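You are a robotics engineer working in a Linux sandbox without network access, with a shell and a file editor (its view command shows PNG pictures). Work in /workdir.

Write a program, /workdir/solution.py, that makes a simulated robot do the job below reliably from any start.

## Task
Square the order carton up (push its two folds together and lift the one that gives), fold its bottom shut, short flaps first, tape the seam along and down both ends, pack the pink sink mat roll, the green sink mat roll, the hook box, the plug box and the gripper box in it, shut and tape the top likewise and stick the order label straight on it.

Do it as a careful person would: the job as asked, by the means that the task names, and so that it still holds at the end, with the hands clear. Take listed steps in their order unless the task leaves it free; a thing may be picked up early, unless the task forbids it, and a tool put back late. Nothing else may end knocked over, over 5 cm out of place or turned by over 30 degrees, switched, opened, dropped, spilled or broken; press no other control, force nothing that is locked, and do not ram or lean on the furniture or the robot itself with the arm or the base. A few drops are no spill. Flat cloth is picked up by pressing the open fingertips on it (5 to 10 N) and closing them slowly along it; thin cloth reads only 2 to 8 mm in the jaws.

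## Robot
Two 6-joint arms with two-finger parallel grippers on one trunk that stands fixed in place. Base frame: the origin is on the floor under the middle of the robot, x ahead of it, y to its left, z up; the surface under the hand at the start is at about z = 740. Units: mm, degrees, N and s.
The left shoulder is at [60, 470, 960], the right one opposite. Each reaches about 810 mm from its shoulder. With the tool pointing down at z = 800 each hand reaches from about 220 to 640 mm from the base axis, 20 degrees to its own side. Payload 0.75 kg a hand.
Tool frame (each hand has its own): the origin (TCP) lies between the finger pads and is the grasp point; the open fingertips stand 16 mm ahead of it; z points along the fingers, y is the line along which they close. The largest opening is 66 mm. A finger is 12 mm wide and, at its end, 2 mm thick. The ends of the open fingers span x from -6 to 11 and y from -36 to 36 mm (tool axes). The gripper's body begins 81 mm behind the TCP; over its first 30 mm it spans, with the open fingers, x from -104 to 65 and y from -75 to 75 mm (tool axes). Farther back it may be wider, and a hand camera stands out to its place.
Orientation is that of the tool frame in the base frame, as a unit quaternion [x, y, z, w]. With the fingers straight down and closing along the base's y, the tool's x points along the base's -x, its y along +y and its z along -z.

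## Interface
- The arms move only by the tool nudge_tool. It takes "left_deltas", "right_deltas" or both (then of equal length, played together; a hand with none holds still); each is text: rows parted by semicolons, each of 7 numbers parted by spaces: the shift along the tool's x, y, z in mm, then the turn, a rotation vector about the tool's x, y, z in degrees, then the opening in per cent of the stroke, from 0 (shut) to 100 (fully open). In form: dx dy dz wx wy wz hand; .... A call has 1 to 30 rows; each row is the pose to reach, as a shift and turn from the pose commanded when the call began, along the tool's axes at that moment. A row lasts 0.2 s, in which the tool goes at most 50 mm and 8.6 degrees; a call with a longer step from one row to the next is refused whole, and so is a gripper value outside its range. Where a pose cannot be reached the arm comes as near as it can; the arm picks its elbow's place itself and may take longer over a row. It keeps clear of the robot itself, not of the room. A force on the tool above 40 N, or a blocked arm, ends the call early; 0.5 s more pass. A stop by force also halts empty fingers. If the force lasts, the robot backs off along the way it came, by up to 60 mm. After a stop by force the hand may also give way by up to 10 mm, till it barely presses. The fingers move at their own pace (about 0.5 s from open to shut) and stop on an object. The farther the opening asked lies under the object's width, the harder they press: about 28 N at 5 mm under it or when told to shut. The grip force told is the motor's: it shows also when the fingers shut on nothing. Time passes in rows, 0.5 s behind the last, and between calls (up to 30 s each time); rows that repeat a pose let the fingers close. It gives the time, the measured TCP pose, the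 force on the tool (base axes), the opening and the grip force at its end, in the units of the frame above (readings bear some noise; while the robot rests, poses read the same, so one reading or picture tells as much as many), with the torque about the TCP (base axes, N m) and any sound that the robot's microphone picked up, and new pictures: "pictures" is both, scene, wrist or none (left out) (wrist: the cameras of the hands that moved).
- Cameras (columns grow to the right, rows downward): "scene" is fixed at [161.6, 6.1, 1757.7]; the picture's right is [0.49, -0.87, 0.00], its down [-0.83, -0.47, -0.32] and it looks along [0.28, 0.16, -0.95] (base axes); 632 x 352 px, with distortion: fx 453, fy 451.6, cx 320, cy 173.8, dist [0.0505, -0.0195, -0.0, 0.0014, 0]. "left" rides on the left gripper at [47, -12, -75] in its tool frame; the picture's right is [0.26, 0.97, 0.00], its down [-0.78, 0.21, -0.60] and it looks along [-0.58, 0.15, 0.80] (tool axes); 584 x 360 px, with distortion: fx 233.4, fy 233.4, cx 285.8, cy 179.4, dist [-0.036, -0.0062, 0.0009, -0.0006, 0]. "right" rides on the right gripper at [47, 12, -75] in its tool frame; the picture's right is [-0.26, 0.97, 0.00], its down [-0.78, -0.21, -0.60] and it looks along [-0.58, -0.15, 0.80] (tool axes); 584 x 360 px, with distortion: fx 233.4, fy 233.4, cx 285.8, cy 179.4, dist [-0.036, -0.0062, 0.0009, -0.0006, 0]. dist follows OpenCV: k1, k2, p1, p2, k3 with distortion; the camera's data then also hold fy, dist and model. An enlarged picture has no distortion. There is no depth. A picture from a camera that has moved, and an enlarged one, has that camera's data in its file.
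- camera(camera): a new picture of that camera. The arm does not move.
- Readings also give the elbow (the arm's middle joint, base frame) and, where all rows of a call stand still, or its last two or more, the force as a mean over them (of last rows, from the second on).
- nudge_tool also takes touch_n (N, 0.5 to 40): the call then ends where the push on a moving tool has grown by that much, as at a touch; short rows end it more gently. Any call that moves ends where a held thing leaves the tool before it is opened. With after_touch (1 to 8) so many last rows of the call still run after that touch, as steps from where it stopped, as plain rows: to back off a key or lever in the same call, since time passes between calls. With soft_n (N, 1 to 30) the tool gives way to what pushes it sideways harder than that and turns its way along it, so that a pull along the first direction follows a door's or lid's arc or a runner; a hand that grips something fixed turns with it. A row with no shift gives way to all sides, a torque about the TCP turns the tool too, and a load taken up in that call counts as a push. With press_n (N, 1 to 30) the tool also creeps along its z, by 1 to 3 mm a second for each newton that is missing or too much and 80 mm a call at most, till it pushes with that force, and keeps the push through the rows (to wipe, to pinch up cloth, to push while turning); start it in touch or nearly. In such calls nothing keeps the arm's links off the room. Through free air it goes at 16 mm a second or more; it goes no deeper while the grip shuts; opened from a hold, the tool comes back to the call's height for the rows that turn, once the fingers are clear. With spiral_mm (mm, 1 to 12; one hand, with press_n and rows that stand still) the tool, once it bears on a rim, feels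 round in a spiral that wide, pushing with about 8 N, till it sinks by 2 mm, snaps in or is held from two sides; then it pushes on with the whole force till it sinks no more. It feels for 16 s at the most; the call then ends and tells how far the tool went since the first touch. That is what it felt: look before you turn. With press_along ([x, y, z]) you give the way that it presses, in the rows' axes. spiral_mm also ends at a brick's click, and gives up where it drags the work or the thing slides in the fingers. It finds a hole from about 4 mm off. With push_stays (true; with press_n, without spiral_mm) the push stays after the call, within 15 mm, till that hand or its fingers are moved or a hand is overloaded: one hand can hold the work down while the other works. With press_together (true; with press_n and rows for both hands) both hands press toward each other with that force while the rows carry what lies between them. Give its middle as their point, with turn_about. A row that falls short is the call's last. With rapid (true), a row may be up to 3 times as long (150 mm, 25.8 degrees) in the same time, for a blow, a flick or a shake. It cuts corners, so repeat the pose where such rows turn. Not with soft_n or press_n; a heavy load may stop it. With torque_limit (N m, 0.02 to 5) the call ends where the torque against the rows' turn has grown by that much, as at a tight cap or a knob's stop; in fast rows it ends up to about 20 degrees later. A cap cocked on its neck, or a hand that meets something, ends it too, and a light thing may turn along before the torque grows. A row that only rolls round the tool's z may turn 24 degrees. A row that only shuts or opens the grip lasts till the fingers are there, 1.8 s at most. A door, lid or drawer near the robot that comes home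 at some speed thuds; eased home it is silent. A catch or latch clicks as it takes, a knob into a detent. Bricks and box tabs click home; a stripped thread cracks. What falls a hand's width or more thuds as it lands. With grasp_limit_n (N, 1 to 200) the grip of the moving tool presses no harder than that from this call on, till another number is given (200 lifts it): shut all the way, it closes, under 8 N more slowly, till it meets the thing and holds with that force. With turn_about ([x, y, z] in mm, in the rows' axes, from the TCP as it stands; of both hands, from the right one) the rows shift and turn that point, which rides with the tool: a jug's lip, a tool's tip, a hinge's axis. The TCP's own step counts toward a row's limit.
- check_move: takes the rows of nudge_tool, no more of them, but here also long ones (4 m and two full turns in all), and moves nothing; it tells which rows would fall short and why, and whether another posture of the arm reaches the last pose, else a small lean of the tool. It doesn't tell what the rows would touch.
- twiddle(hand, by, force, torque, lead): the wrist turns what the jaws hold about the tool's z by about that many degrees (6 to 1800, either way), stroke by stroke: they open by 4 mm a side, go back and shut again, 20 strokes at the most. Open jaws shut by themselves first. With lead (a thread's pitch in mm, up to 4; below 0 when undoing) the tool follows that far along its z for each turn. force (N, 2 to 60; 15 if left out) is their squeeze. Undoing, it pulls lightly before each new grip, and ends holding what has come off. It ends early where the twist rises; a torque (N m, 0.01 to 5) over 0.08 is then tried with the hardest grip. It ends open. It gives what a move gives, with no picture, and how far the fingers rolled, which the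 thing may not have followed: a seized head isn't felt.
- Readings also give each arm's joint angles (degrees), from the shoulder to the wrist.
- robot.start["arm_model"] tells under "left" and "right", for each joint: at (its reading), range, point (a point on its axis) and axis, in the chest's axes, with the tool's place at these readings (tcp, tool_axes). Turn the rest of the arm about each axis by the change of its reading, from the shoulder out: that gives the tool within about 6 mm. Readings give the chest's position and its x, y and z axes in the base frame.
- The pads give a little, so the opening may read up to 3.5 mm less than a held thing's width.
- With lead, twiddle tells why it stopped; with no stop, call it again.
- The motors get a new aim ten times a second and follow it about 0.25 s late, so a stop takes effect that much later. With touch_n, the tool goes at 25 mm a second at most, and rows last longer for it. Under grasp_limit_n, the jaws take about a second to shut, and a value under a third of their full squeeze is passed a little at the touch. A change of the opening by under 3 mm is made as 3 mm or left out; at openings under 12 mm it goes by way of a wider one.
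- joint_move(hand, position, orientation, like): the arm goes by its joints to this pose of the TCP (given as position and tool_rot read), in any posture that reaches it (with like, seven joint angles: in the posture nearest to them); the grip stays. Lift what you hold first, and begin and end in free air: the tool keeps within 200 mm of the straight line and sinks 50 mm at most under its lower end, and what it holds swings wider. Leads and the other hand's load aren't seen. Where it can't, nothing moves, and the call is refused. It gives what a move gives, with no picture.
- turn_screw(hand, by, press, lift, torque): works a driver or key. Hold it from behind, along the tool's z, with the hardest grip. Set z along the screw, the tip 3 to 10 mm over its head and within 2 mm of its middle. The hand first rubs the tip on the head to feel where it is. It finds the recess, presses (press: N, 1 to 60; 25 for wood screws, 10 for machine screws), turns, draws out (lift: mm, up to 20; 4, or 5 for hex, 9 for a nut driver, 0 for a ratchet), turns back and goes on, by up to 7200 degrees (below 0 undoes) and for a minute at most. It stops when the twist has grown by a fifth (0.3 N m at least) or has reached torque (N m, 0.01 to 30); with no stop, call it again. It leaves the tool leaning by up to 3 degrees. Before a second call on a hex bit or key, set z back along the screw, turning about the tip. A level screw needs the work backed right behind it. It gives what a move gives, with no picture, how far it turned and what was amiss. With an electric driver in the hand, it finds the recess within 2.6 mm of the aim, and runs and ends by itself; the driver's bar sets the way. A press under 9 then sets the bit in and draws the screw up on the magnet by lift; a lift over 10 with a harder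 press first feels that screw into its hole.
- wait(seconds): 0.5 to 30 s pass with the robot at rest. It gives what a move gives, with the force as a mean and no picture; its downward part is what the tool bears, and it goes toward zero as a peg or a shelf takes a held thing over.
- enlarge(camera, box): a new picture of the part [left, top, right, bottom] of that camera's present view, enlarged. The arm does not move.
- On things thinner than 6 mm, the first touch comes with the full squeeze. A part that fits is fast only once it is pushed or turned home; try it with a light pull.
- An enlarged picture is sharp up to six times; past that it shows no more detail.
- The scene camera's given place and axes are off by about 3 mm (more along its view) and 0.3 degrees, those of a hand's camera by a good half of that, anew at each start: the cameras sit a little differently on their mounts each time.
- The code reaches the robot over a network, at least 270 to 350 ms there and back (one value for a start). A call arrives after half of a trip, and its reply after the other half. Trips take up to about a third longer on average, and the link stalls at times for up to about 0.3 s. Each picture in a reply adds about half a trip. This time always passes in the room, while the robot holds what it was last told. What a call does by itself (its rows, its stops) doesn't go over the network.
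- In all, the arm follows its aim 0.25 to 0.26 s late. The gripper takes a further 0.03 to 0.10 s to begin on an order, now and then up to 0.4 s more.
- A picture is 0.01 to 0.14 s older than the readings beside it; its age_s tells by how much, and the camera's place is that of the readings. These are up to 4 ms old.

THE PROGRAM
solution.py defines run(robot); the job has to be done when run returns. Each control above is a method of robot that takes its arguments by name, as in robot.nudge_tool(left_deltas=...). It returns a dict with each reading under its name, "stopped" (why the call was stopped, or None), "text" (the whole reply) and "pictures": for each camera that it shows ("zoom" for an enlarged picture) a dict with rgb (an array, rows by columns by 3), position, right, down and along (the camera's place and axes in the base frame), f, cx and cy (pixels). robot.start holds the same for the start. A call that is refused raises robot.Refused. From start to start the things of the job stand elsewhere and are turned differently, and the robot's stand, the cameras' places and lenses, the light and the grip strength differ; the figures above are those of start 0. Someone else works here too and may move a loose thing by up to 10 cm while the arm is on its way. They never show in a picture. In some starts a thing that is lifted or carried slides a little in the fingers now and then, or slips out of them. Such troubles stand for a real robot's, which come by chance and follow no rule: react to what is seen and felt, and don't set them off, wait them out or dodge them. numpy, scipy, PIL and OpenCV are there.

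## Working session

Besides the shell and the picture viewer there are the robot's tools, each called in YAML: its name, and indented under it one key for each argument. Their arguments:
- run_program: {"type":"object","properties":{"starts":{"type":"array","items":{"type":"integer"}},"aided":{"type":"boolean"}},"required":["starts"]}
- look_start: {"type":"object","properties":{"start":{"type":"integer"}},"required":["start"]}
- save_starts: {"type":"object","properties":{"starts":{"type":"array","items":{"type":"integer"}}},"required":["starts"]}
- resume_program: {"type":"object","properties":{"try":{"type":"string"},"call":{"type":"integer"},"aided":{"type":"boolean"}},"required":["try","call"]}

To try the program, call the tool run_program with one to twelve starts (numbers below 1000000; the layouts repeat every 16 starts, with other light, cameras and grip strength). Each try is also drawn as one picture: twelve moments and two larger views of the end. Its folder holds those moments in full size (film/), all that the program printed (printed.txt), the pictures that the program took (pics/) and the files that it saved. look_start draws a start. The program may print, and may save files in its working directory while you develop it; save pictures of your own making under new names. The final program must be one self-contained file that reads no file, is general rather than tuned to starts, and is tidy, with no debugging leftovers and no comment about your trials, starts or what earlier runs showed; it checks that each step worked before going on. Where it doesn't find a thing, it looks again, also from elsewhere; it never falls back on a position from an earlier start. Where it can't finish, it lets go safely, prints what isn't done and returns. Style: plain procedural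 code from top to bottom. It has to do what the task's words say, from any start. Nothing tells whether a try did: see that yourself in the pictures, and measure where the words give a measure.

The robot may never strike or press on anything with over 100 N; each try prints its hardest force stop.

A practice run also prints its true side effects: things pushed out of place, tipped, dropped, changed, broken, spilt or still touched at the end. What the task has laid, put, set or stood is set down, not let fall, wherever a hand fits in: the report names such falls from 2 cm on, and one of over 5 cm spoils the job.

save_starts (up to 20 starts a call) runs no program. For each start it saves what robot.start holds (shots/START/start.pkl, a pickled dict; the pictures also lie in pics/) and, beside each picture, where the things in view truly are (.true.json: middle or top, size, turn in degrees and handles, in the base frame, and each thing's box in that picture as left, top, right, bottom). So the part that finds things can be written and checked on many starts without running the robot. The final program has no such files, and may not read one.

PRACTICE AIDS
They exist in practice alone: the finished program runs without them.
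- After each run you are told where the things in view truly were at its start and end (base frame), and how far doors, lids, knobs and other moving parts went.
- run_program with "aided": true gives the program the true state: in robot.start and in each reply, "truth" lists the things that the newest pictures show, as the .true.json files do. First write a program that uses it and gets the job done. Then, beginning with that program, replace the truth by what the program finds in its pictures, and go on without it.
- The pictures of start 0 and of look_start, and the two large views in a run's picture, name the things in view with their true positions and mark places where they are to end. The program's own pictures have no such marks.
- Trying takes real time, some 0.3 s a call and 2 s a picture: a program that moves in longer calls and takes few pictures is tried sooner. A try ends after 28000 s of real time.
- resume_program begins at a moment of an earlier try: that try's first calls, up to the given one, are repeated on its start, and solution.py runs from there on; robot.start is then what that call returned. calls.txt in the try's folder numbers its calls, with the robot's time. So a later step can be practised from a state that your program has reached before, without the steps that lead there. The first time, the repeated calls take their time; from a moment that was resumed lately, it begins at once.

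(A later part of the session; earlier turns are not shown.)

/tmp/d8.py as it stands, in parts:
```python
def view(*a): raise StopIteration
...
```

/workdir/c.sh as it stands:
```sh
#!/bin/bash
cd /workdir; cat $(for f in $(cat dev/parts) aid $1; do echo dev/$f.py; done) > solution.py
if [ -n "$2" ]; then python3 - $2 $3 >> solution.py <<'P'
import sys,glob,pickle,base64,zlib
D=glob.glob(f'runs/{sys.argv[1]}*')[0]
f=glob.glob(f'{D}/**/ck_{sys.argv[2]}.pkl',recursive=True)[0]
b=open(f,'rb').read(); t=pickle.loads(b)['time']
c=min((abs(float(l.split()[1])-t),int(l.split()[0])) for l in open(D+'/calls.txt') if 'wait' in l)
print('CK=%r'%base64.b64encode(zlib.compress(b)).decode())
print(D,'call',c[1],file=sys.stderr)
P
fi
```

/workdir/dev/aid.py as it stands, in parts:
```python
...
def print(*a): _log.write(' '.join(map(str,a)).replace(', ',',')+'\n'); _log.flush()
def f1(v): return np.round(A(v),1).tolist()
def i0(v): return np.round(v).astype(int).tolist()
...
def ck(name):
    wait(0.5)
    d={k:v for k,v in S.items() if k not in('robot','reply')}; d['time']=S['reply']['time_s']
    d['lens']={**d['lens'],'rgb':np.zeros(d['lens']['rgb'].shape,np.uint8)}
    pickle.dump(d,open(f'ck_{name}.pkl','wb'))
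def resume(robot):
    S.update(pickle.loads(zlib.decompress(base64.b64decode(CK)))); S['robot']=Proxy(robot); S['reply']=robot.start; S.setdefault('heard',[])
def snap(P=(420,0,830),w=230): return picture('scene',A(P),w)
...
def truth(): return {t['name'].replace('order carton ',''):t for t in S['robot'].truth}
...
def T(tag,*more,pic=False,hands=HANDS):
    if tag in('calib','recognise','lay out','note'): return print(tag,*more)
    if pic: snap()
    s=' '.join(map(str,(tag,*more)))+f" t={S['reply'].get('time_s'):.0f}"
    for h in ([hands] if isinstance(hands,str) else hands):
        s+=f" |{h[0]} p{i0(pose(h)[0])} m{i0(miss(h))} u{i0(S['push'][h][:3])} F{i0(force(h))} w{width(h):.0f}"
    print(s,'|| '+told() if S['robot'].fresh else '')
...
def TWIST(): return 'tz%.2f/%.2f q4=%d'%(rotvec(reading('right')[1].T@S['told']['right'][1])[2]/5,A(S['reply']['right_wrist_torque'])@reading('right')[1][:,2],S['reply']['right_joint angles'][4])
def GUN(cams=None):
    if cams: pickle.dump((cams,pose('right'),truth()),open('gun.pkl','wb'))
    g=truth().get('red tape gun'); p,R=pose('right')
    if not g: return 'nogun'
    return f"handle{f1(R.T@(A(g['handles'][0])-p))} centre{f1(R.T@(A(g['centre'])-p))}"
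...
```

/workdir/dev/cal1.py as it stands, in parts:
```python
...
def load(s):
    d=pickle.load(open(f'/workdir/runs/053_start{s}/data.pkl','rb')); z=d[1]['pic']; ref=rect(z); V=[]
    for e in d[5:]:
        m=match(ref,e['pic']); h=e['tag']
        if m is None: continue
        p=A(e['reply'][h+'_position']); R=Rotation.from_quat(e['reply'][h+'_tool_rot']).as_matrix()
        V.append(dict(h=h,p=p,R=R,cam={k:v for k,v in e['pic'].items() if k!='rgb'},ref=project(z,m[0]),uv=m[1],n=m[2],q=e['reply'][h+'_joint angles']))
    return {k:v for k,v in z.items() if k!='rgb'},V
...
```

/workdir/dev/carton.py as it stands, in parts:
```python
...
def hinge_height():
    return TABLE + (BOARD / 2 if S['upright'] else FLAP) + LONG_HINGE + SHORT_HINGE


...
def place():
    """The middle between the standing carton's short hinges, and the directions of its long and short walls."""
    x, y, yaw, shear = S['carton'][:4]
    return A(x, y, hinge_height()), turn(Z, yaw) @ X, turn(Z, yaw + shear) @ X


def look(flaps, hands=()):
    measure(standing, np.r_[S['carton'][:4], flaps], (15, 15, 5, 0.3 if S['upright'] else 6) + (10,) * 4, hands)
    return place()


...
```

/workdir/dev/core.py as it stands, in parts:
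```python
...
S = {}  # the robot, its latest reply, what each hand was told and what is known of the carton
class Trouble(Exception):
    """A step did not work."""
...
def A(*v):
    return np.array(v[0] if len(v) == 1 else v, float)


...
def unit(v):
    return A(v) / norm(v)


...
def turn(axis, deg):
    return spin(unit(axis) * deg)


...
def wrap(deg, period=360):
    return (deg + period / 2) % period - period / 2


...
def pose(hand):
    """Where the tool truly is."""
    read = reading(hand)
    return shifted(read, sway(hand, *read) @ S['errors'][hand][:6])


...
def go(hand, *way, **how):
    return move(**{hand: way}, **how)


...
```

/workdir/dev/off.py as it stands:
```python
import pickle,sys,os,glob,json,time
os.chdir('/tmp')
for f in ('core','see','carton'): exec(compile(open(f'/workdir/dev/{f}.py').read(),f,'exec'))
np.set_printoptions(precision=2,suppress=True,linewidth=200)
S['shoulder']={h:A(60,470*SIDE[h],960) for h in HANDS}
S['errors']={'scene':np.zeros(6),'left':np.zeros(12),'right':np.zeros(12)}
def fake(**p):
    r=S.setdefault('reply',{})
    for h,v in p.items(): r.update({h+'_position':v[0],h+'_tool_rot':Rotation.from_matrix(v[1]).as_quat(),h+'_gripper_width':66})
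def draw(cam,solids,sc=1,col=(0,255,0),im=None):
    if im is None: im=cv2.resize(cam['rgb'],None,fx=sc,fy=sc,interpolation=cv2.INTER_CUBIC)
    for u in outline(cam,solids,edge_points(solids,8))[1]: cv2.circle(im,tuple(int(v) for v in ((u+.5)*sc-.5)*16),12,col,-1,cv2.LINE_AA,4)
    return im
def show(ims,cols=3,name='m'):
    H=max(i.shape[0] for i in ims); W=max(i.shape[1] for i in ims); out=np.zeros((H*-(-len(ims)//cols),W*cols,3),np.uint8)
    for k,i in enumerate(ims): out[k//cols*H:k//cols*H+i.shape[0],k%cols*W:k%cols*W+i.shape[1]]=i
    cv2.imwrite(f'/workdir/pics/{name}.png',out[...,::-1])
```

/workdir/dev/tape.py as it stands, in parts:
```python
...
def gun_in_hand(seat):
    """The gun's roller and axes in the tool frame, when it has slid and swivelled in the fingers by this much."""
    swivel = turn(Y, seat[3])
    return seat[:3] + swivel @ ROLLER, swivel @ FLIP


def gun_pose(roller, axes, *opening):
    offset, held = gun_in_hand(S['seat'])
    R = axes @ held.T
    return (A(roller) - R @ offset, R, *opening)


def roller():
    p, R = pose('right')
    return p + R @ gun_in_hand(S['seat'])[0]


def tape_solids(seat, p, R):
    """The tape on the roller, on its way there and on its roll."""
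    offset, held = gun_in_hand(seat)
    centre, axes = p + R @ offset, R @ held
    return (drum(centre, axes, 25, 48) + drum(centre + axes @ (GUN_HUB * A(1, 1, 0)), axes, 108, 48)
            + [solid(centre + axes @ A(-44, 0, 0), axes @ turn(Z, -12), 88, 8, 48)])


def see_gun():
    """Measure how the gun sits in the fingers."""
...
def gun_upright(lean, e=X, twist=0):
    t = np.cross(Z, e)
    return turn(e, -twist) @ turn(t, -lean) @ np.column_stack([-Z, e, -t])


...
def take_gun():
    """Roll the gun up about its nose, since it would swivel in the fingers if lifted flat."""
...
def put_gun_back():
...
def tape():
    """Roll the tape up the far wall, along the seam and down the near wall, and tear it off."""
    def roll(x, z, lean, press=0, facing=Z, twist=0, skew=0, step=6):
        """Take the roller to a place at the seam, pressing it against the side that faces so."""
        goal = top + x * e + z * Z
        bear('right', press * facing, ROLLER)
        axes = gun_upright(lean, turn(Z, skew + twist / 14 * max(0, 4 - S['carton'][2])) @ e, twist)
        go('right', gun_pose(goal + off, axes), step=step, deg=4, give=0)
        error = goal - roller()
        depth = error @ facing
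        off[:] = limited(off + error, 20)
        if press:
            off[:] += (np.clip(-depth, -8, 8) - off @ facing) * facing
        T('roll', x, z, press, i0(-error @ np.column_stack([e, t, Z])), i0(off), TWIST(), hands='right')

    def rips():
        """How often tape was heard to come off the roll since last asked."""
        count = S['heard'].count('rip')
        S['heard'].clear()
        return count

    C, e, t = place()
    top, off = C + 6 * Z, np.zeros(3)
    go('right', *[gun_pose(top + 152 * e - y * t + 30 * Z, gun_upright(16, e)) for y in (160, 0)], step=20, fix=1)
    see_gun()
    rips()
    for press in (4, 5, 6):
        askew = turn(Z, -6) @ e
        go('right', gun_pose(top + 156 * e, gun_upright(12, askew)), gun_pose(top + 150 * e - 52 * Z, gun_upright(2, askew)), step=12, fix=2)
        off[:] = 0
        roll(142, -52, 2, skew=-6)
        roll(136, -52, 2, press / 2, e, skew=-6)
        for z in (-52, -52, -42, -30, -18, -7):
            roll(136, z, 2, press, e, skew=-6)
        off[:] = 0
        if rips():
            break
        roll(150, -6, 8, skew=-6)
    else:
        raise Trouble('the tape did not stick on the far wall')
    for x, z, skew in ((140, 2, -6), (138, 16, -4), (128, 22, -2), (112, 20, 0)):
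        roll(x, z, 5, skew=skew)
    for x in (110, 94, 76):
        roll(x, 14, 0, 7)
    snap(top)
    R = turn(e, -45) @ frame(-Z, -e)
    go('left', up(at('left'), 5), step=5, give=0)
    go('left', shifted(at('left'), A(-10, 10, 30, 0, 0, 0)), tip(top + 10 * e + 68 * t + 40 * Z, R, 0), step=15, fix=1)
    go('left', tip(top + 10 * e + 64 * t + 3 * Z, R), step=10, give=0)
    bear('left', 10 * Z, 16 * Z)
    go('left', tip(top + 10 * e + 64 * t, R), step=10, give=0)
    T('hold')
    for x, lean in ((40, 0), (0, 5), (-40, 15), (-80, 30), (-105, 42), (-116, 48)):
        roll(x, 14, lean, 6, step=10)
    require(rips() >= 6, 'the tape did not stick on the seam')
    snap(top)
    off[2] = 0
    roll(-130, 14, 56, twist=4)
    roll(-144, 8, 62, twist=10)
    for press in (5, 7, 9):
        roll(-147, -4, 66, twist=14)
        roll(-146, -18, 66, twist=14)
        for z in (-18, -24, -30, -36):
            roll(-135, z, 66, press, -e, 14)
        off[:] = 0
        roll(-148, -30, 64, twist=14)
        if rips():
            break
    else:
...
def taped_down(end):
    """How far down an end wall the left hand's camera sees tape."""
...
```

View /workdir/pics/m.png

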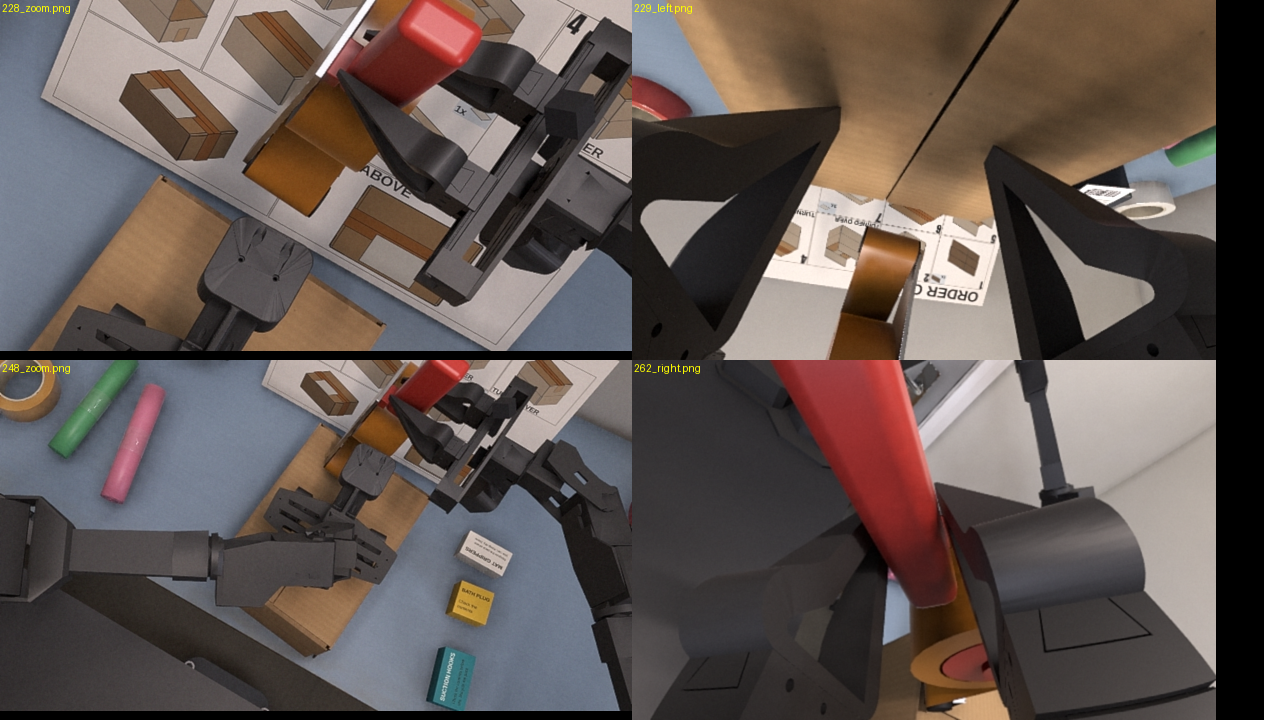

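```bash
cd /workdir; cat >> dev/aid.py <<'P'
def RL():
    Tt=truth(); g=Tt.get('red tape gun'); c=Tt.get('inside')
    if not g or not c: return ''
    yaw=wrap(c['yaw'],180); M=turn(Z,yaw); cen,h=A(g['centre']),A(g['handles'][0])
    R=pose('right')[1]; d=unit(cen-h); n=R@gun_in_hand(S['seat'])[1][:,2]; n=unit(n-(n@d)*d)
    u=turn(n,-np.degrees(np.arctan2(18,88.5)))@d; v=np.cross(n,u)
    r=cen+141.5*u-51*v; top=hinge_height()+6
    return 'true',i0(M.T@(r-A(*c['top'][:2],top))),'low',g['foot_top_z'][0]-top,'n',f1(M.T@n*57.3)[::2]
P
sed -i "s/i0(off), TWIST(), hands='right')/i0(off), TWIST(), *RL(), hands='right')/" dev/tape.py
cat > dev/e44.py <<'P'
def run(robot):
    resume(robot)
    try:
        take_gun(); ck('g'); tape()
    except Trouble as e: print(e)
P
./c.sh e44 076_start0 c0
```

```text
runs/076_start0 call 172
```

resume_program:
  try: "076_start0"
  call: 172
  aided: true

```text
start 0: the program ran to its end; ended at 441 s after 54 calls; force stops 0; side effects: order carton back bottom is still touched; order carton front bottom is still touched; order gun is still touched; picture: runs/077_start0/film.png
truly, at the start (base frame, mm): sink mat roll middle [434.0, 317.0, 760.0], turned -169.0 degrees; order carton inside top [395.0, 120.0, 828.0], turned -90.0 degrees; sink mat roll middle [459.0, 410.0, 760.0], turned 176.0 degrees; hook box middle [349.0, -274.0, 757.0], turned 10.0 degrees; plug box middle [463.0, -256.0, 757.0], turned -83.0 degrees; gripper box middle [543.0, -245.0, 755.0], turned 88.0 degrees; order label middle [657.0, 324.0, 815.0], turned -77.0 degrees; order carton left bottom flap middle [350.0, 155.0, 749.0], turned to 0.0 degrees (shut 90.0, open 0.0); order carton back bottom flap middle [346.0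, -50.0, 752.0], turned to 0.0 degrees (shut 90.0, open 0.0); order carton left wall middle [440.0, 155.0, 749.0], turned to 2.0 degrees (shut 90.0, open 0.0); order carton front bottom flap middle [346.0, 120.0, 742.0], turned to 0.0 degrees (shut 90.0, open 0.0); order carton back wall middle [440.0, -50.0, 752.0], turned to 178.0 degrees (shut 90.0, open 0.0); order carton left top flap middle [530.0, 155.0, 749.0], turned to 0.0 degrees (shut 90.0, open 0.0); order carton front top flap middle [534.0, 120.0, 742.0], turned to 0.0 degrees (shut 90.0, open 0.0); order carton back top flap middle [534.0, -50.0, 752.0], turned to 0.0 degrees (shut 90.0, open 0.0); stock tape roll middle [430.0, 530.0, 764.0], turned -90.0 degrees
truly, at the end (base frame, mm): order carton middle [418.0, 74.0, 876.0], turned 173.0 degrees; sink mat roll middle [434.0, 317.0, 760.0], turned -169.0 degrees; order carton inside top [408.0, -13.0, 921.0], turned 173.0 degrees; sink mat roll middle [459.0, 410.0, 760.0], turned 176.0 degrees; hook box middle [349.0, -274.0, 757.0], turned 10.0 degrees; plug box middle [463.0, -256.0, 757.0], turned -83.0 degrees; gripper box middle [543.0, -245.0, 755.0], turned 88.0 degrees; order label middle [657.0, 324.0, 815.0], turned -77.0 degrees; order carton back bottom flap middle [401.0, -56.0, 927.0], turned to 90.3 degrees (shut 90.0, open 0.0); order carton front bottom flap middle [413.0, 31.0, 927.0], turned to 90.3 degrees (shut 90.0, open 0.0); order carton left bottom flap middle [485.0, -22.0, 923.0], turned to 90.0 degrees (shut 90.0, open 0.0); red tape gun middle [593.0, -28.0, 1055.0], turned 41.0 degrees; order carton right bottom flap middle [329.0, -3.0, 923.0], turned to 90.0 degrees (shut 90.0, open 0.0); order carton back wall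 middle [396.0, -99.0, 876.0], turned to 90.5 degrees (shut 90.0, open 0.0); order carton left wall middle [528.0, -27.0, 876.0], turned to 89.5 degrees (shut 90.0, open 0.0); order carton right wall middle [286.0, 2.0, 876.0], turned to 89.5 degrees (shut 90.0, open 0.0)
truly, parts that move: order carton left bottom flap turns from 90 (shut) to 0 (open) degrees: 0 at the start, 0 to 126.5 on the way, 90 at the end; order carton back bottom flap turns from 90 (shut) to 0 (open) degrees: 0 at the start, -108 to 90.3 on the way, 90.3 at the end; order carton left wall turns from 90 (shut) to 0 (open) degrees: 2 at the start, 2 to 135 on the way, 89.5 at the end; order carton front bottom flap turns from 90 (shut) to 0 (open) degrees: 0 at the start, -105.2 to 90.3 on the way, 90.3 at the end; order carton back wall turns from 90 (shut) to 0 (open) degrees: 178 at the start, 45 to 178 on the way, 90.5 at the end; order carton left top flap turns from 90 (shut) to 0 (open) degrees: 0 at the start, 0 to 0 on the way, -0 at the end; order carton front top flap turns from 90 (shut) to 0 (open) degrees: 0 at the start, -0.5 to 4.9 on the way, 4.9 at the end; order carton back top flap turns from 90 (shut) to 0 (open) degrees: 0 at the start, -3.3 to 1.5 on the way, -3.3 at the end
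```

```bash
cd /workdir; sed 's/||.*//' runs/077_start0/log.txt | cut -c1-200
```

```text
recognise tape gun scene [498.7,-387.6,363.5] 68.0 82.0
recognise tape gun right [496.3,-393.5,361.2] 54.0 62.0
note hover 120 [[468,-403,769]]
recognise tape gun right [495.4,-391.1,362.0] 43.0 53.0
note hover 45 [[468,-403,769]]
gun t=378 |l p[410,-17,944] m[2,1,1] u[-8,4,-28] F[2,0,15] w65 |r p[416,-420,765] m[2,1,0] u[0,0,0] F[3,0,4] w22 
gun up t=391 |l p[410,-17,944] m[2,1,1] u[-8,4,-28] F[1,0,15] w65 |r p[567,-305,1090] m[-6,-9,2] u[0,0,0] F[0,-1,-8] w22 
MISS right [  4.   2. -16.  -0.   1.   1.] [-8. -4. -5.] time_s: 396.5
left_position: [411.3,-24.4,943.4]
left_tool_rot: [0.036,0.967,-0.021,0.251]
left_force: [-0.2,-0.9,14.9]
left_wrist_torque: [-0.03,-0.05,0.1]
left_gripper_width: 65.3
left_fing
note seat [-4.1,0.8,-0.3,3.4] [[78,159],[56,110]] handle[42.1,9.0,-6.8] centre[-51.2,24.8,-0.9]
roll 142 -52 0 [1,-3,-11] [-1,3,11] tz-0.42/0.12 q4=101 true [137,7,-64] low -78.0 n [-5.7,-2.0] t=404 |r p[569,-31,1059] m[2,-1,-11] u[0,0,0] F[10,4,-6] w22 
roll 136 -52 2.0 [-2,-2,0] [-1,5,11] tz-0.05/-0.47 q4=101 true [133,10,-54] low -69.0 n [-5.5,-2.7] t=405 |r p[563,-29,1070] m[2,-3,-11] u[0,0,0] F[12,4,-7] w22 
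roll 136 -52 4 [-14,5,2] [-8,1,8] tz-0.08/-0.70 q4=101 true [132,14,-54] low -69.0 n [-4.7,-2.3] t=406 |r p[556,-22,1071] m[-4,2,-10] u[0,0,0] F[4,0,-8] w23 
roll 136 -52 4 [-22,3,1] [-8,-2,7] tz-0.05/-0.70 q4=102 true [132,14,-57] low -72.0 n [-4.1,-3.8] t=407 |r p[549,-25,1070] m[-5,4,-8] u[0,0,0] F[13,4,-5] w23 
roll 136 -42 4 [-22,1,-5] [-8,-3,12] tz-0.11/-0.71 q4=101 true [133,13,-52] low -68.0 n [-4.0,-3.2] t=408 |r p[548,-25,1074] m[-5,6,-13] u[0,0,0] F[5,0,-8] w23 
roll 136 -30 4 [-24,0,0] [-8,-3,11] tz-0.15/-0.68 q4=99 true [133,14,-36] low -52.0 n [-3.6,-3.8] t=410 |r p[547,-25,1091] m[-6,7,-13] u[0,0,0] F[5,0,-8] w23 
roll 136 -18 4 [-24,0,1] [-8,-2,10] tz-0.15/-0.65 q4=97 true [131,14,-24] low -39.0 n [-3.8,-3.8] t=411 |r p[547,-25,1103] m[-6,6,-12] u[0,0,0] F[4,1,-8] w23 
roll 136 -7 4 [-24,0,0] [-8,-2,11] tz-0.13/-0.56 q4=96 true [133,15,-13] low -29.0 n [-3.6,-4.5] t=412 |r p[547,-26,1113] m[-6,5,-12] u[0,0,0] F[4,1,-9] w23 
roll 150 -6 0 [2,-3,2] [-1,3,-2] tz-0.32/0.11 q4=97 true [151,17,-8] low -26.0 n [-4.5,-6.0] t=414 |r p[556,-30,1120] m[0,-4,2] u[0,0,0] F[-7,-5,-4] w22 
roll 142 -52 0 [4,-2,-12] [-3,2,12] tz-0.38/0.03 q4=101 true [144,18,-69] low -85.0 n [-4.9,-5.3] t=417 |r p[571,-30,1058] m[4,0,-12] u[0,0,0] F[10,4,-6] w22 
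roll 136 -52 2.5 [-7,-1,3] [-6,3,10] tz-0.11/-0.62 q4=100 true [133,24,-54] low -71.0 n [-4.5,-6.4] t=418 |r p[561,-28,1072] m[3,-1,-11] u[0,0,0] F[9,1,-7] w22 
roll 136 -52 5 [-24,8,2] [-9,-4,8] tz0.10/-0.80 q4=101 true [131,30,-58] low -75.0 n [-2.9,-6.0] t=420 |r p[549,-17,1071] m[-6,8,-9] u[0,0,0] F[12,4,-6] w23 
roll 136 -52 5 [-31,3,1] [-9,-6,5] tz0.01/-0.68 q4=103 true [132,30,-60] low -78.0 n [-1.7,-8.0] t=421 |r p[542,-23,1069] m[-11,10,-8] u[0,0,0] F[12,4,-5] w24 
roll 136 -42 5 [-32,0,-4] [-9,-4,7] tz-0.13/-0.57 q4=101 true [132,26,-55] low -73.0 n [-1.8,-7.4] t=422 |r p[542,-25,1074] m[-10,10,-11] u[0,0,0] F[6,0,-8] w24 
roll 136 -30 5 [-32,0,-4] [-8,-3,8] tz-0.16/-0.58 q4=100 true [132,27,-44] low -61.0 n [-2.2,-7.4] t=423 |r p[543,-25,1086] m[-10,8,-13] u[0,0,0] F[5,0,-8] w24 
roll 136 -18 5 [-32,1,-1] [-8,-2,7] tz-0.22/-0.54 q4=98 true [132,27,-30] low -47.0 n [-2.2,-7.4] t=425 |r p[544,-24,1100] m[-9,7,-12] u[0,0,0] F[4,0,-8] w24 
roll 136 -7 5 [-32,2,-3] [-8,-3,8] tz-0.22/-0.58 q4=96 true [133,29,-20] low -37.0 n [-2.1,-7.4] t=426 |r p[544,-22,1110] m[-9,9,-13] u[0,0,0] F[6,0,-9] w24 
roll 150 -6 0 [2,-3,0] [-1,3,0] tz-0.31/0.17 q4=96 true [151,27,-13] low -32.0 n [-3.5,-8.2] t=427 |r p[555,-29,1117] m[0,-2,0] u[0,0,0] F[-8,-4,-4] w22 
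roll 142 -52 0 [1,-1,-11] [-1,1,11] tz-0.44/0.10 q4=101 true [144,31,-71] low -88.0 n [-4.1,-8.8] t=431 |r p[571,-30,1058] m[4,0,-12] u[0,0,0] F[11,5,-6] w22 
roll 136 -52 3.0 [-8,-1,1] [-8,3,10] tz0.02/-0.65 q4=100 true [133,31,-60] low -77.0 n [-3.8,-8.7] t=432 |r p[560,-28,1070] m[0,0,-11] u[0,0,0] F[12,4,-7] w22 
roll 136 -52 6 [-37,13,1] [-9,-5,6] tz0.08/-0.83 q4=102 true [132,43,-64] low -82.0 n [-1.0,-9.1] t=434 |r p[540,-13,1069] m[-13,12,-12] u[0,0,0] F[13,5,-6] w24 
roll 136 -52 6 [-42,7,-2] [-9,-6,4] tz-0.03/-0.80 q4=103 true [133,42,-67] low -86.0 n [-0.0,-10.3] t=435 |r p[537,-19,1065] m[-16,15,-10] u[0,0,0] F[13,5,-5] w24 
roll 136 -42 6 [-42,6,-6] [-9,-6,5] tz-0.12/-0.58 q4=102 true [134,39,-61] low -80.0 n [-0.2,-9.8] t=436 |r p[537,-19,1072] m[-15,16,-12] u[0,0,0] F[4,-1,-8] w24 
roll 136 -30 6 [-42,5,-3] [-9,-5,4] tz-0.09/-0.77 q4=100 true [131,40,-47] low -65.0 n [-0.3,-10.2] t=437 |r p[536,-20,1086] m[-16,15,-11] u[0,0,0] F[6,1,-9] w24 
roll 136 -18 6 [-42,4,-4] [-9,-5,5] tz-0.09/-0.71 q4=99 true [133,38,-36] low -54.0 n [-0.3,-9.8] t=439 |r p[536,-20,1097] m[-17,14,-11] u[0,0,0] F[4,0,-8] w24 
roll 136 -7 6 [-42,5,-5] [-9,-5,5] tz-0.15/-0.65 q4=98 true [132,41,-26] low -44.0 n [-0.4,-10.3] t=440 |r p[537,-20,1107] m[-15,14,-12] u[0,0,0] F[4,0,-9] w24 
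roll 150 -6 0 [3,-2,-2] [-2,3,2] tz-0.39/0.24 q4=96 true [156,34,-19] low -38.0 n [-3.0,-10.1] t=441 |r p[558,-29,1116] m[3,-3,-2] u[0,0,0] F[-7,-5,-4] w22 
the tape did not stick on the far wall
```

```bash
cd /workdir; python3 - <<'P'
import re
s=open('dev/aid.py').read()
s=s.replace("    if cams: pickle.dump((cams,pose('right'),truth()),open('gun.pkl','wb'))\n","    if cams: _guns.append(([{**c,'rgb':np.clip(c['rgb'],0,255).astype(np.uint8)} for c in cams],pose('right'),truth(),S['seat'].copy(),S['panels'])); pickle.dump(_guns,open('gun.pkl','wb'))\n")
s=s.replace("def GUN(cams=None):","_guns=[]\ndef PEEK(): print('peek',GUN([view('scene',roller()+S['aim']['right'][1][:,0]*90,150),view('left'),view('right')]))\ndef GUN(cams=None):")
open('dev/aid.py','w').write(s)
s=open('dev/tape.py').read()
a=s.index("    C, e, t = place()\n    top, off"); b=s.index("    snap(top)\n    R = turn(e, -45)")
s=s[:a]+'''    C, e, t = place()
    top, off, askew = C + 6 * Z, np.zeros(3), turn(Z, -6) @ e
    go('right', gun_pose(top + 152 * e - 160 * t + 30 * Z, gun_upright(16, e)), step=20)
    for _ in range(3):
        go('right', gun_pose(top + 152 * e + 30 * Z, gun_upright(16, e)), step=20, fix=1)
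        see_gun()
        print(*RL())
        rips()
        go('right', gun_pose(top + 156 * e, gun_upright(12, askew)), gun_pose(top + 150 * e - 50 * Z, gun_upright(2, askew)), step=12, fix=2)
        off[:] = 0
        roll(146, -50, 2, skew=-6)
        roll(142, -50, 2, skew=-6)
        PEEK()
        for press in np.arange(1.5, 5.1, 0.5):
            roll(136, -50, 2, press, e, skew=-6)
            if 'rip' in S['heard']:
                break
        for z in (-42, -30, -18, -7):
            roll(136, z, 2, press, e, skew=-6)
        off[:] = 0
        roll(142, 2, 5, skew=-6)
        if rips():
            break
    else:
        raise Trouble('the tape did not stick on the far wall')
    for x, z, skew in ((138, 16, -4), (128, 24, -2)):
        roll(x, z, 5, skew=skew)
    see_gun()
    roll(118, 22, 5)
    roll(112, 20, 5)
    for x in (110, 94, 76):
        roll(x, 14, 0, 7)
    PEEK()
'''+s[b:]
s=s.replace("            off[:] += (np.clip(-depth, -8, 8) - off @ facing) * facing","            off[:] += (np.clip(-depth, -8, 8) * facing[2] - off @ facing) * facing")
s=s.replace("        roll(x, 14, lean, 6, step=10)\n","        roll(x, 14, lean, 6, step=10)\n        if x in (0, -80): PEEK()\n")
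s=s.replace("    roll(-144, 8, 62, twist=10)\n","    roll(-144, 8, 62, twist=10)\n    PEEK()\n")
open('dev/tape.py','w').write(s)
P
cat > dev/e45.py <<'P'
def run(robot):
    resume(robot)
    try:
        tape(); put_gun_back(); ck('t0'); look([90]*4); T('note', 'walls', taped_down(-1), taped_down(1))
    except Trouble as e: print(e)
P
./c.sh e45 077 g
```

```text
runs/077_start0 call 191
```

resume_program:
  try: "077_start0"
  call: 191
  aided: true

```text
start 0: the program ran to its end; ended at 534 s after 99 calls; force stops 0; side effects: none; picture: runs/078_start0/film.png
truly, at the start (base frame, mm): sink mat roll middle [434.0, 317.0, 760.0], turned -169.0 degrees; order carton inside top [395.0, 120.0, 828.0], turned -90.0 degrees; sink mat roll middle [459.0, 410.0, 760.0], turned 176.0 degrees; hook box middle [349.0, -274.0, 757.0], turned 10.0 degrees; plug box middle [463.0, -256.0, 757.0], turned -83.0 degrees; gripper box middle [543.0, -245.0, 755.0], turned 88.0 degrees; order label middle [657.0, 324.0, 815.0], turned -77.0 degrees; order carton left bottom flap middle [350.0, 155.0, 749.0], turned to 0.0 degrees (shut 90.0, open 0.0); order carton back bottom flap middle [346.0, -50.0, 752.0], turned to 0.0 degrees (shut 90.0, open 0.0); order carton left wall middle [440.0, 155.0, 749.0], turned to 2.0 degrees (shut 90.0, open 0.0); order carton front bottom flap middle [346.0, 120.0, 742.0], turned to 0.0 degrees (shut 90.0, open 0.0); order carton back wall middle [440.0, -50.0, 752.0], turned to 178.0 degrees (shut 90.0, open 0.0); order carton left top flap middle [530.0, 155.0, 749.0], turned to 0.0 degrees (shut 90.0, open 0.0); order carton front top flap middle [534.0, 120.0, 742.0], turned to 0.0 degrees (shut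 90.0, open 0.0); order carton back top flap middle [534.0, -50.0, 752.0], turned to 0.0 degrees (shut 90.0, open 0.0); stock tape roll middle [430.0, 530.0, 764.0], turned -90.0 degrees
truly, at the end (base frame, mm): order carton middle [417.0, 71.0, 876.0], turned 173.0 degrees; sink mat roll middle [434.0, 317.0, 760.0], turned -169.0 degrees; order carton inside top [407.0, -15.0, 921.0], turned 173.0 degrees; sink mat roll middle [459.0, 410.0, 760.0], turned 176.0 degrees; hook box middle [341.0, -277.0, 757.0], turned 9.0 degrees; plug box middle [468.0, -223.0, 757.0], turned -89.0 degrees; gripper box middle [543.0, -245.0, 755.0], turned 88.0 degrees; order label middle [657.0, 324.0, 815.0], turned -77.0 degrees; order carton left bottom flap middle [485.0, -24.0, 923.0], turned to 90.0 degrees (shut 90.0, open 0.0); order carton left wall middle [527.0, -29.0, 876.0], turned to 89.5 degrees (shut 90.0, open 0.0); order carton front bottom flap middle [412.0, 28.0, 927.0], turned to 90.2 degrees (shut 90.0, open 0.0); leaflet middle [720.0, -24.0, 873.0], turned -93.0 degrees; order carton back bottom flap middle [401.0, -58.0, 927.0], turned to 90.2 degrees (shut 90.0, open 0.0); order carton left top flap middle [527.0, -29.0, 787.0], turned to -0.0 degrees (shut 90.0, open 0.0); order carton back wall middle [396.0, -101.0, 876.0], turned to 90.5 degrees (shut 90.0, open 0.0); order carton right bottom flap middle [328.0, -6.0, 923.0], turned to 90.0 degrees (shut 90.0, open 0.0)
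truly, parts that move: order carton left bottom flap turns from 90 (shut) to 0 (open) degrees: 0 at the start, 0 to 90 on the way, 90 at the end; order carton back bottom flap turns from 90 (shut) to 0 (open) degrees: 0 at the start, 0 to 90.3 on the way, 90.2 at the end; order carton left wall turns from 90 (shut) to 0 (open) degrees: 2 at the start, 2 to 89.5 on the way, 89.5 at the end; order carton front bottom flap turns from 90 (shut) to 0 (open) degrees: 0 at the start, 0 to 90.3 on the way, 90.2 at the end; order carton back wall turns from 90 (shut) to 0 (open) degrees: 178 at the start, 90.5 to 178 on the way, 90.5 at the end; order carton left top flap turns from 90 (shut) to 0 (open) degrees: 0 at the start, 0 to 0 on the way, -0 at the end; order carton front top flap turns from 90 (shut) to 0 (open) degrees: 0 at the start, 0 to 2.2 on the way, 2.2 at the end; order carton back top flap turns from 90 (shut) to 0 (open) degrees: 0 at the start, -3.3 to 0 on the way, -0.3 at the end
```

```bash
cd /workdir; sed 's/||.*//; s/|r p.*F/F/' runs/078_start0/log.txt | grep -v '^left\|^peek'| cut -c1-160
```

```text
note seat [-5.2,-0.2,2.0,2.9] [[134,242],[47,86]] handle[41.0,8.1,-6.9] centre[-52.3,24.3,-0.3]
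true [146,15,34] low 17.0 n [1.4,-4.1]
roll 146 -50 0 [2,-2,-1] [-2,3,1] tz-0.29/0.05 q4=101 true [143,0,-48] low -61.0 n [-6.3,-0.9] t=405 F[10,5,-6] w22 
roll 142 -50 0 [-1,1,0] [-1,1,1] tz-0.44/0.09 q4=101 true [137,4,-46] low -60.0 n [-5.8,-0.8] t=406 F[10,5,-6] w22 
roll 136 -50 1.5 [0,0,0] [0,1,1] tz-0.15/-0.33 q4=103 true [133,4,-47] low -61.0 n [-5.9,-1.6] t=408 F[11,4,-6] w22 
roll 136 -50 2.0 [-2,1,4] [0,0,-3] tz-0.27/-0.29 q4=102 true [132,7,-43] low -57.0 n [-5.5,-2.1] t=410 F[0,-1,-6] w22 
roll 136 -50 2.5 [-5,2,0] [0,-2,-3] tz0.11/-0.62 q4=103 true [133,11,-47] low -62.0 n [-5.0,-3.4] t=411 F[8,1,-3] w22 
roll 136 -50 3.0 [-8,0,-2] [0,-3,-2] tz0.07/-0.65 q4=103 true [134,9,-50] low -65.0 n [-4.7,-3.5] t=412 F[11,3,-4] w22 
roll 136 -50 3.5 [-9,0,-3] [0,-2,1] tz-0.02/-0.68 q4=103 true [134,11,-51] low -66.0 n [-4.8,-4.1] t=413 F[12,4,-6] w22 
roll 136 -50 4.0 [-11,0,0] [0,-2,1] tz-0.21/-0.53 q4=103 true [134,11,-49] low -64.0 n [-4.7,-4.1] t=414 F[4,0,-9] w22 
roll 136 -50 4.5 [-11,2,4] [0,-4,-4] tz-0.05/-0.59 q4=102 true [134,12,-45] low -60.0 n [-4.5,-4.1] t=415 F[2,0,-8] w22 
   >> heard: rip
roll 136 -50 5.0 [-15,3,4] [-1,-7,-8] tz0.15/-0.70 q4=103 true [134,14,-45] low -61.0 n [-4.3,-4.7] t=416 F[8,0,-2] w22 
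roll 136 -42 5.0 [-19,1,-7] [-1,-7,-1] tz-0.09/-0.67 q4=103 true [133,13,-50] low -66.0 n [-4.1,-4.7] t=417 F[14,5,-5] w23 
   >> heard: rip
roll 136 -30 5.0 [-20,-1,-3] [-1,-6,2] tz-0.13/-0.73 q4=100 true [134,12,-34] low -50.0 n [-3.7,-4.8] t=418 F[6,0,-8] w23 
roll 136 -18 5.0 [-21,-1,0] [-1,-5,2] tz-0.18/-0.62 q4=98 true [133,14,-19] low -35.0 n [-3.5,-5.3] t=420 F[6,0,-8] w23 
roll 136 -7 5.0 [-21,1,0] [-1,-5,2] tz-0.19/-0.52 q4=97 true [133,15,-8] low -25.0 n [-3.6,-5.3] t=421 F[4,-1,-8] w23 
roll 142 2 0 [3,-2,-3] [-2,3,3] tz-0.66/0.19 q4=96 true [146,16,0] low -17.0 n [-4.9,-6.1] t=422 F[2,2,-7] w22 
roll 138 16 0 [-2,1,2] [-1,1,1] tz-0.53/0.07 q4=93 true [136,19,19] low 2.0 n [-2.7,-5.9] t=424 F[0,0,-8] w22 
roll 128 24 0 [0,0,-1] [-1,2,2] tz-0.53/0.08 q4=92 true [128,17,24] low 7.0 n [-0.8,-5.4] t=425 F[1,0,-7] w22 
note seat [-3.8,0.4,6.8,7.5] [[62,148],[21,83]] handle[39.7,7.6,-9.6] centre[-52.5,25.7,4.7]
roll 118 22 0 [2,0,2] [-3,2,0] tz-0.46/0.13 q4=85 true [119,-1,24] low 9.0 n [-0.0,-1.5] t=428 F[5,4,-6] w22 
roll 112 20 0 [-1,1,-2] [-3,0,3] tz-0.41/0.14 q4=87 true [110,0,17] low 2.0 n [-0.2,-1.4] t=429 F[11,5,-3] w22 
   >> heard: rip
roll 110 14 7 [-3,-4,-2] [1,4,-2] tz-0.19/0.22 q4=85 true [105,-5,12] low -1.0 n [0.1,-0.8] t=430 F[-8,-4,-2] w22 
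roll 94 14 7 [8,-1,-2] [-7,5,-2] tz-0.25/0.16 q4=87 true [99,-3,13] low -1.0 n [-0.5,-1.5] t=432 F[8,3,4] w22 
   >> heard: rip
roll 76 14 7 [-1,2,-2] [-7,3,-2] tz-0.18/0.13 q4=90 true [71,0,13] low -1.0 n [-0.6,-1.6] t=434 F[7,3,3] w22 
hold t=443 |l p[420,62,939] m[1,-1,-2] u[0,0,0] F[4,-1,13] w0 F[5,2,2] w22 
   >> heard: rip
roll 40 14 6 [-3,0,-2] [-4,3,-2] tz-0.26/0.21 q4=93 true [33,-1,12] low -1.0 n [-0.5,-0.2] t=445 F[7,4,1] w22 
   >> heard: rip
roll 0 14 6 [-2,1,-3] [-2,2,-3] tz-0.21/0.12 q4=98 true [-6,3,12] low -2.0 n [-0.5,-0.8] t=447 F[5,3,3] w22 
   >> heard: rip
roll -40 14 6 [0,0,-3] [-3,2,-3] tz-0.04/-0.07 q4=108 true [-43,0,11] low -3.0 n [-0.5,-0.2] t=451 F[5,3,3] w22 
   >> heard: rip
roll -80 14 6 [-1,-1,-3] [-1,3,-3] tz0.17/-0.31 q4=135 true [-87,-1,11] low -5.0 n [-0.8,-0.2] t=454 F[3,3,2] w22 
   >> heard: rip
roll -105 14 6 [-1,0,-4] [0,3,-4] tz0.05/-0.07 q4=166 true [-109,0,10] low -6.0 n [1.2,1.1] t=457 F[3,3,0] w22 
   >> right hand out of reach,approached as far as the arm can: row 4 (row 4: joint 4 at its end (1 is at the shoulder); short by 7.0 mm and 7.0 degrees)
roll -116 14 6 [2,6,-4] [-3,-3,-4] tz2.79/-0.48 q4=175 true [-116,6,11] low -6.0 n [3.0,1.4] t=459 F[1,0,2] w22 
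roll -130 14 0 [5,10,21] [-7,-9,-16] tz2.32/0.35 q4=175 true [-129,15,30] low 14.0 n [10.6,4.7] t=462 F[2,5,-6] w22 
roll -144 8 0 [12,-3,-2] [-16,-4,-12] tz2.45/0.33 q4=175 true [-135,3,1] low -19.0 n [13.0,11.0] t=464 F[2,0,-2] w22 
roll -147 -4 0 [2,-1,2] [-16,-3,-12] tz2.54/0.31 q4=176 true [-147,6,-7] low -28.0 n [14.9,14.8] t=468 F[-1,-1,-2] w22 
roll -146 -18 0 [6,-3,-6] [-19,1,-6] tz2.63/0.28 q4=175 true [-143,3,-28] low -50.0 n [14.7,15.3] t=469 F[-1,0,0] w22 
   >> heard: rip
roll -135 -18 5 [9,2,3] [0,-2,-6] tz2.62/0.61 q4=174 true [-143,26,-39] low -59.0 n [20.3,12.1] t=470 F[-5,-1,-7] w23 
   >> heard: snap
roll -135 -24 5 [25,34,52] [-1,-10,-16] tz2.82/0.01 q4=147 true [-140,91,-5] low -24.0 n [36.3,19.0] t=472 F[-3,-2,-1] w22 
roll -135 -30 5 [24,29,39] [-1,-11,-15] tz2.56/0.27 q4=148 true [-146,93,-21] low -43.0 n [38.8,20.0] t=474 F[0,0,-1] w22 
roll -135 -36 5 [25,28,39] [-1,-11,-15] tz2.68/0.23 q4=148 true [-146,93,-28] low -49.0 n [39.2,20.2] t=475 F[-1,1,-1] w22 
roll -148 -30 0 [1,38,45] [-2,-13,-15] tz2.51/0.24 q4=148 true [-186,102,-18] low -38.0 n [41.0,19.2] t=477 F[0,1,-8] w22 
roll -170 10 0 [8,-1,-2] [-10,-11,-13] tz2.53/0.23 q4=106 true [-199,69,-16] low -33.0 n [36.9,5.4] t=480 F[0,2,-4] w22 
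roll -170 45 0 [-4,-2,2] [-5,-10,-15] tz2.61/0.23 q4=51 true [-210,71,30] low 14.0 n [33.5,0.1] t=482 F[-3,-5,-7] w22 
roll -180 70 0 [-4,-2,-3] [-1,-8,-13] tz2.62/0.18 q4=45 true [-218,71,52] low 35.0 n [30.8,-2.9] t=484 F[-3,-5,-6] w22 
MISS right [ 23. -11. -11.   2.  11.  -8.] [ 3.  3. -2.] time_s: 493.8
   >> right hand out of reach,approached as far as the arm can: row 21 (row 21: the arm is stretched; short by 8.0 mm and 0.0 degrees)
MISS right [ -82. -196. -220.    7.  -30.   12.] [10. -1. -2.] time_s: 500.9
MISS right [ -54. -185. -225.    7.  -28.   11.] [ 8. -1. -4.] time_s: 502.6
MISS right [ -43. -181. -217.    7.  -27.   10.] [ 8. -0. -4.] time_s: 503.6
gun down t=512 |l p[245,454,1112] m[-5,4,-8] u[0,0,0] F[1,0,1] w66 F[1,1,-2] w22 
   >> right hand out of reach,approached as far as the arm can: row 7 (row 7: joint 5 at its end (1 is at the shoulder); short by 9.0 mm and 0.0 degrees)
   >> right hand out of reach,approached as far as the arm can: row 1 (row 1: joint 5 at its end (1 is at the shoulder); short by 34.0 mm and 1.0 degrees)
MISS right [ -45. -180.  -93.    2.  -21.   12.] [-13.  -6. -11.] time_s: 516.9
   >> right hand out of reach,approached as far as the arm can: row 2 (row 2: joint 5 at its end (1 is at the shoulder); short by 30.0 mm and 1.0 degrees)
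MISS right [-188. -241.   11.    3.  -14.    9.] [ 7.  4. -1.] time_s: 518.1
  look standing [401,-11,-7,90,90,90,90,90] -> [400.3,-13.4,-6.7,89.6] [90,90,90,90] [[99,124]] 
  wall [[127,142]] [32,25,25,26,25,24,20,1,0,0,0,0,1,0,0,0]
  wall [[105,122]] [-19,-12,28,27,20,14,15,13,14,11,1,0,0,0,0,-1]
note walls 47 9
```

View /workdir/runs/078_start0/walls.png

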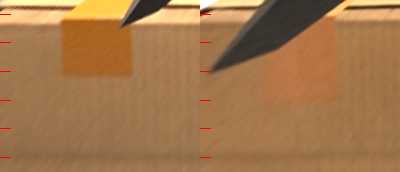

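```bash
cd /workdir; cat runs/*/log.txt | grep -h "out of reach" | sed 's/[0-9.]\+ mm/N mm/g; s/[0-9.]\+ degrees/N degrees/g' | cut -c1-190 | sed 's/row [0-9]\+/row R/g' | sort | uniq -c | sort -rn | head -12; grep -h "out of reach" runs/*/log.txt | grep -v ": row [0-9]* (row" | head -5 | cut -c1-220; python3 - <<'P'
import pickle
s=pickle.load(open(__import__('glob').glob('/workdir/shots/*/start.pkl')[0],'rb'))
print(s['arm_model']['right']['range'])
P
```

```text
      7    >> left hand out of reach,approached as far as the arm can: row R (row R: joint 2 at its end (1 is at the shoulder); short by N mm and N degrees)
      3    >> right hand out of reach,approached as far as the arm can: row R (row R: joint 5 at its end (1 is at the shoulder); short by N mm and N degrees)
      3    >> right hand out of reach,approached as far as the arm can: row R (row R: joint 4 at its end (1 is at the shoulder); short by N mm and N degrees)
      2    >> right hand out of reach, approached as far as the arm can: row R (row R: joint 4 at its end (1 is at the shoulder); short by N mm and N degrees)
      1    >> right hand out of reach,approached as far as the arm can: row R (row R: the arm is stretched; short by N mm and N degrees)
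      1    >> right hand out of reach,approached as far as the arm can: row R (row R: joint 4 at its end (1 is at the shoulder); short by N mm and N degrees) | heard: rip
      1    >> left hand out of reach,approached as far as the arm can: row R (row R: the arm would meet the robot's body; short by N mm and N degrees)
      1    >> left hand out of reach,approached as far as the arm can: row R (row R: joint 6 at its end (1 is at the shoulder); short by N mm and N degrees)
[[-175.0, 175.0], [-104.0, 70.0], [0.0, 0.0], [2.0, 178.0], [-175.0, 175.0], [-105.0, 126.0], [-175.0, 175.0]]
```

```bash
cd /workdir; cat > /tmp/g1.py <<'P'
exec(open('/workdir/dev/off.py').read())
for f in ('calib','things','tape'): exec(open(f'/workdir/dev/{f}.py').read())
G=pickle.load(open('/workdir/runs/078_start0/gun.pkl','rb'))
ims=[]
for cams,(p,R),tr,seat,pan in G:
    for c in cams[:2]:
        im=draw(c,tape_solids(seat,p,R)); ims.append(cv2.resize(im,(420,240),interpolation=cv2.INTER_AREA))
show(ims,4)
P
python3 /tmp/g1.py
```

```text
(no output)
```

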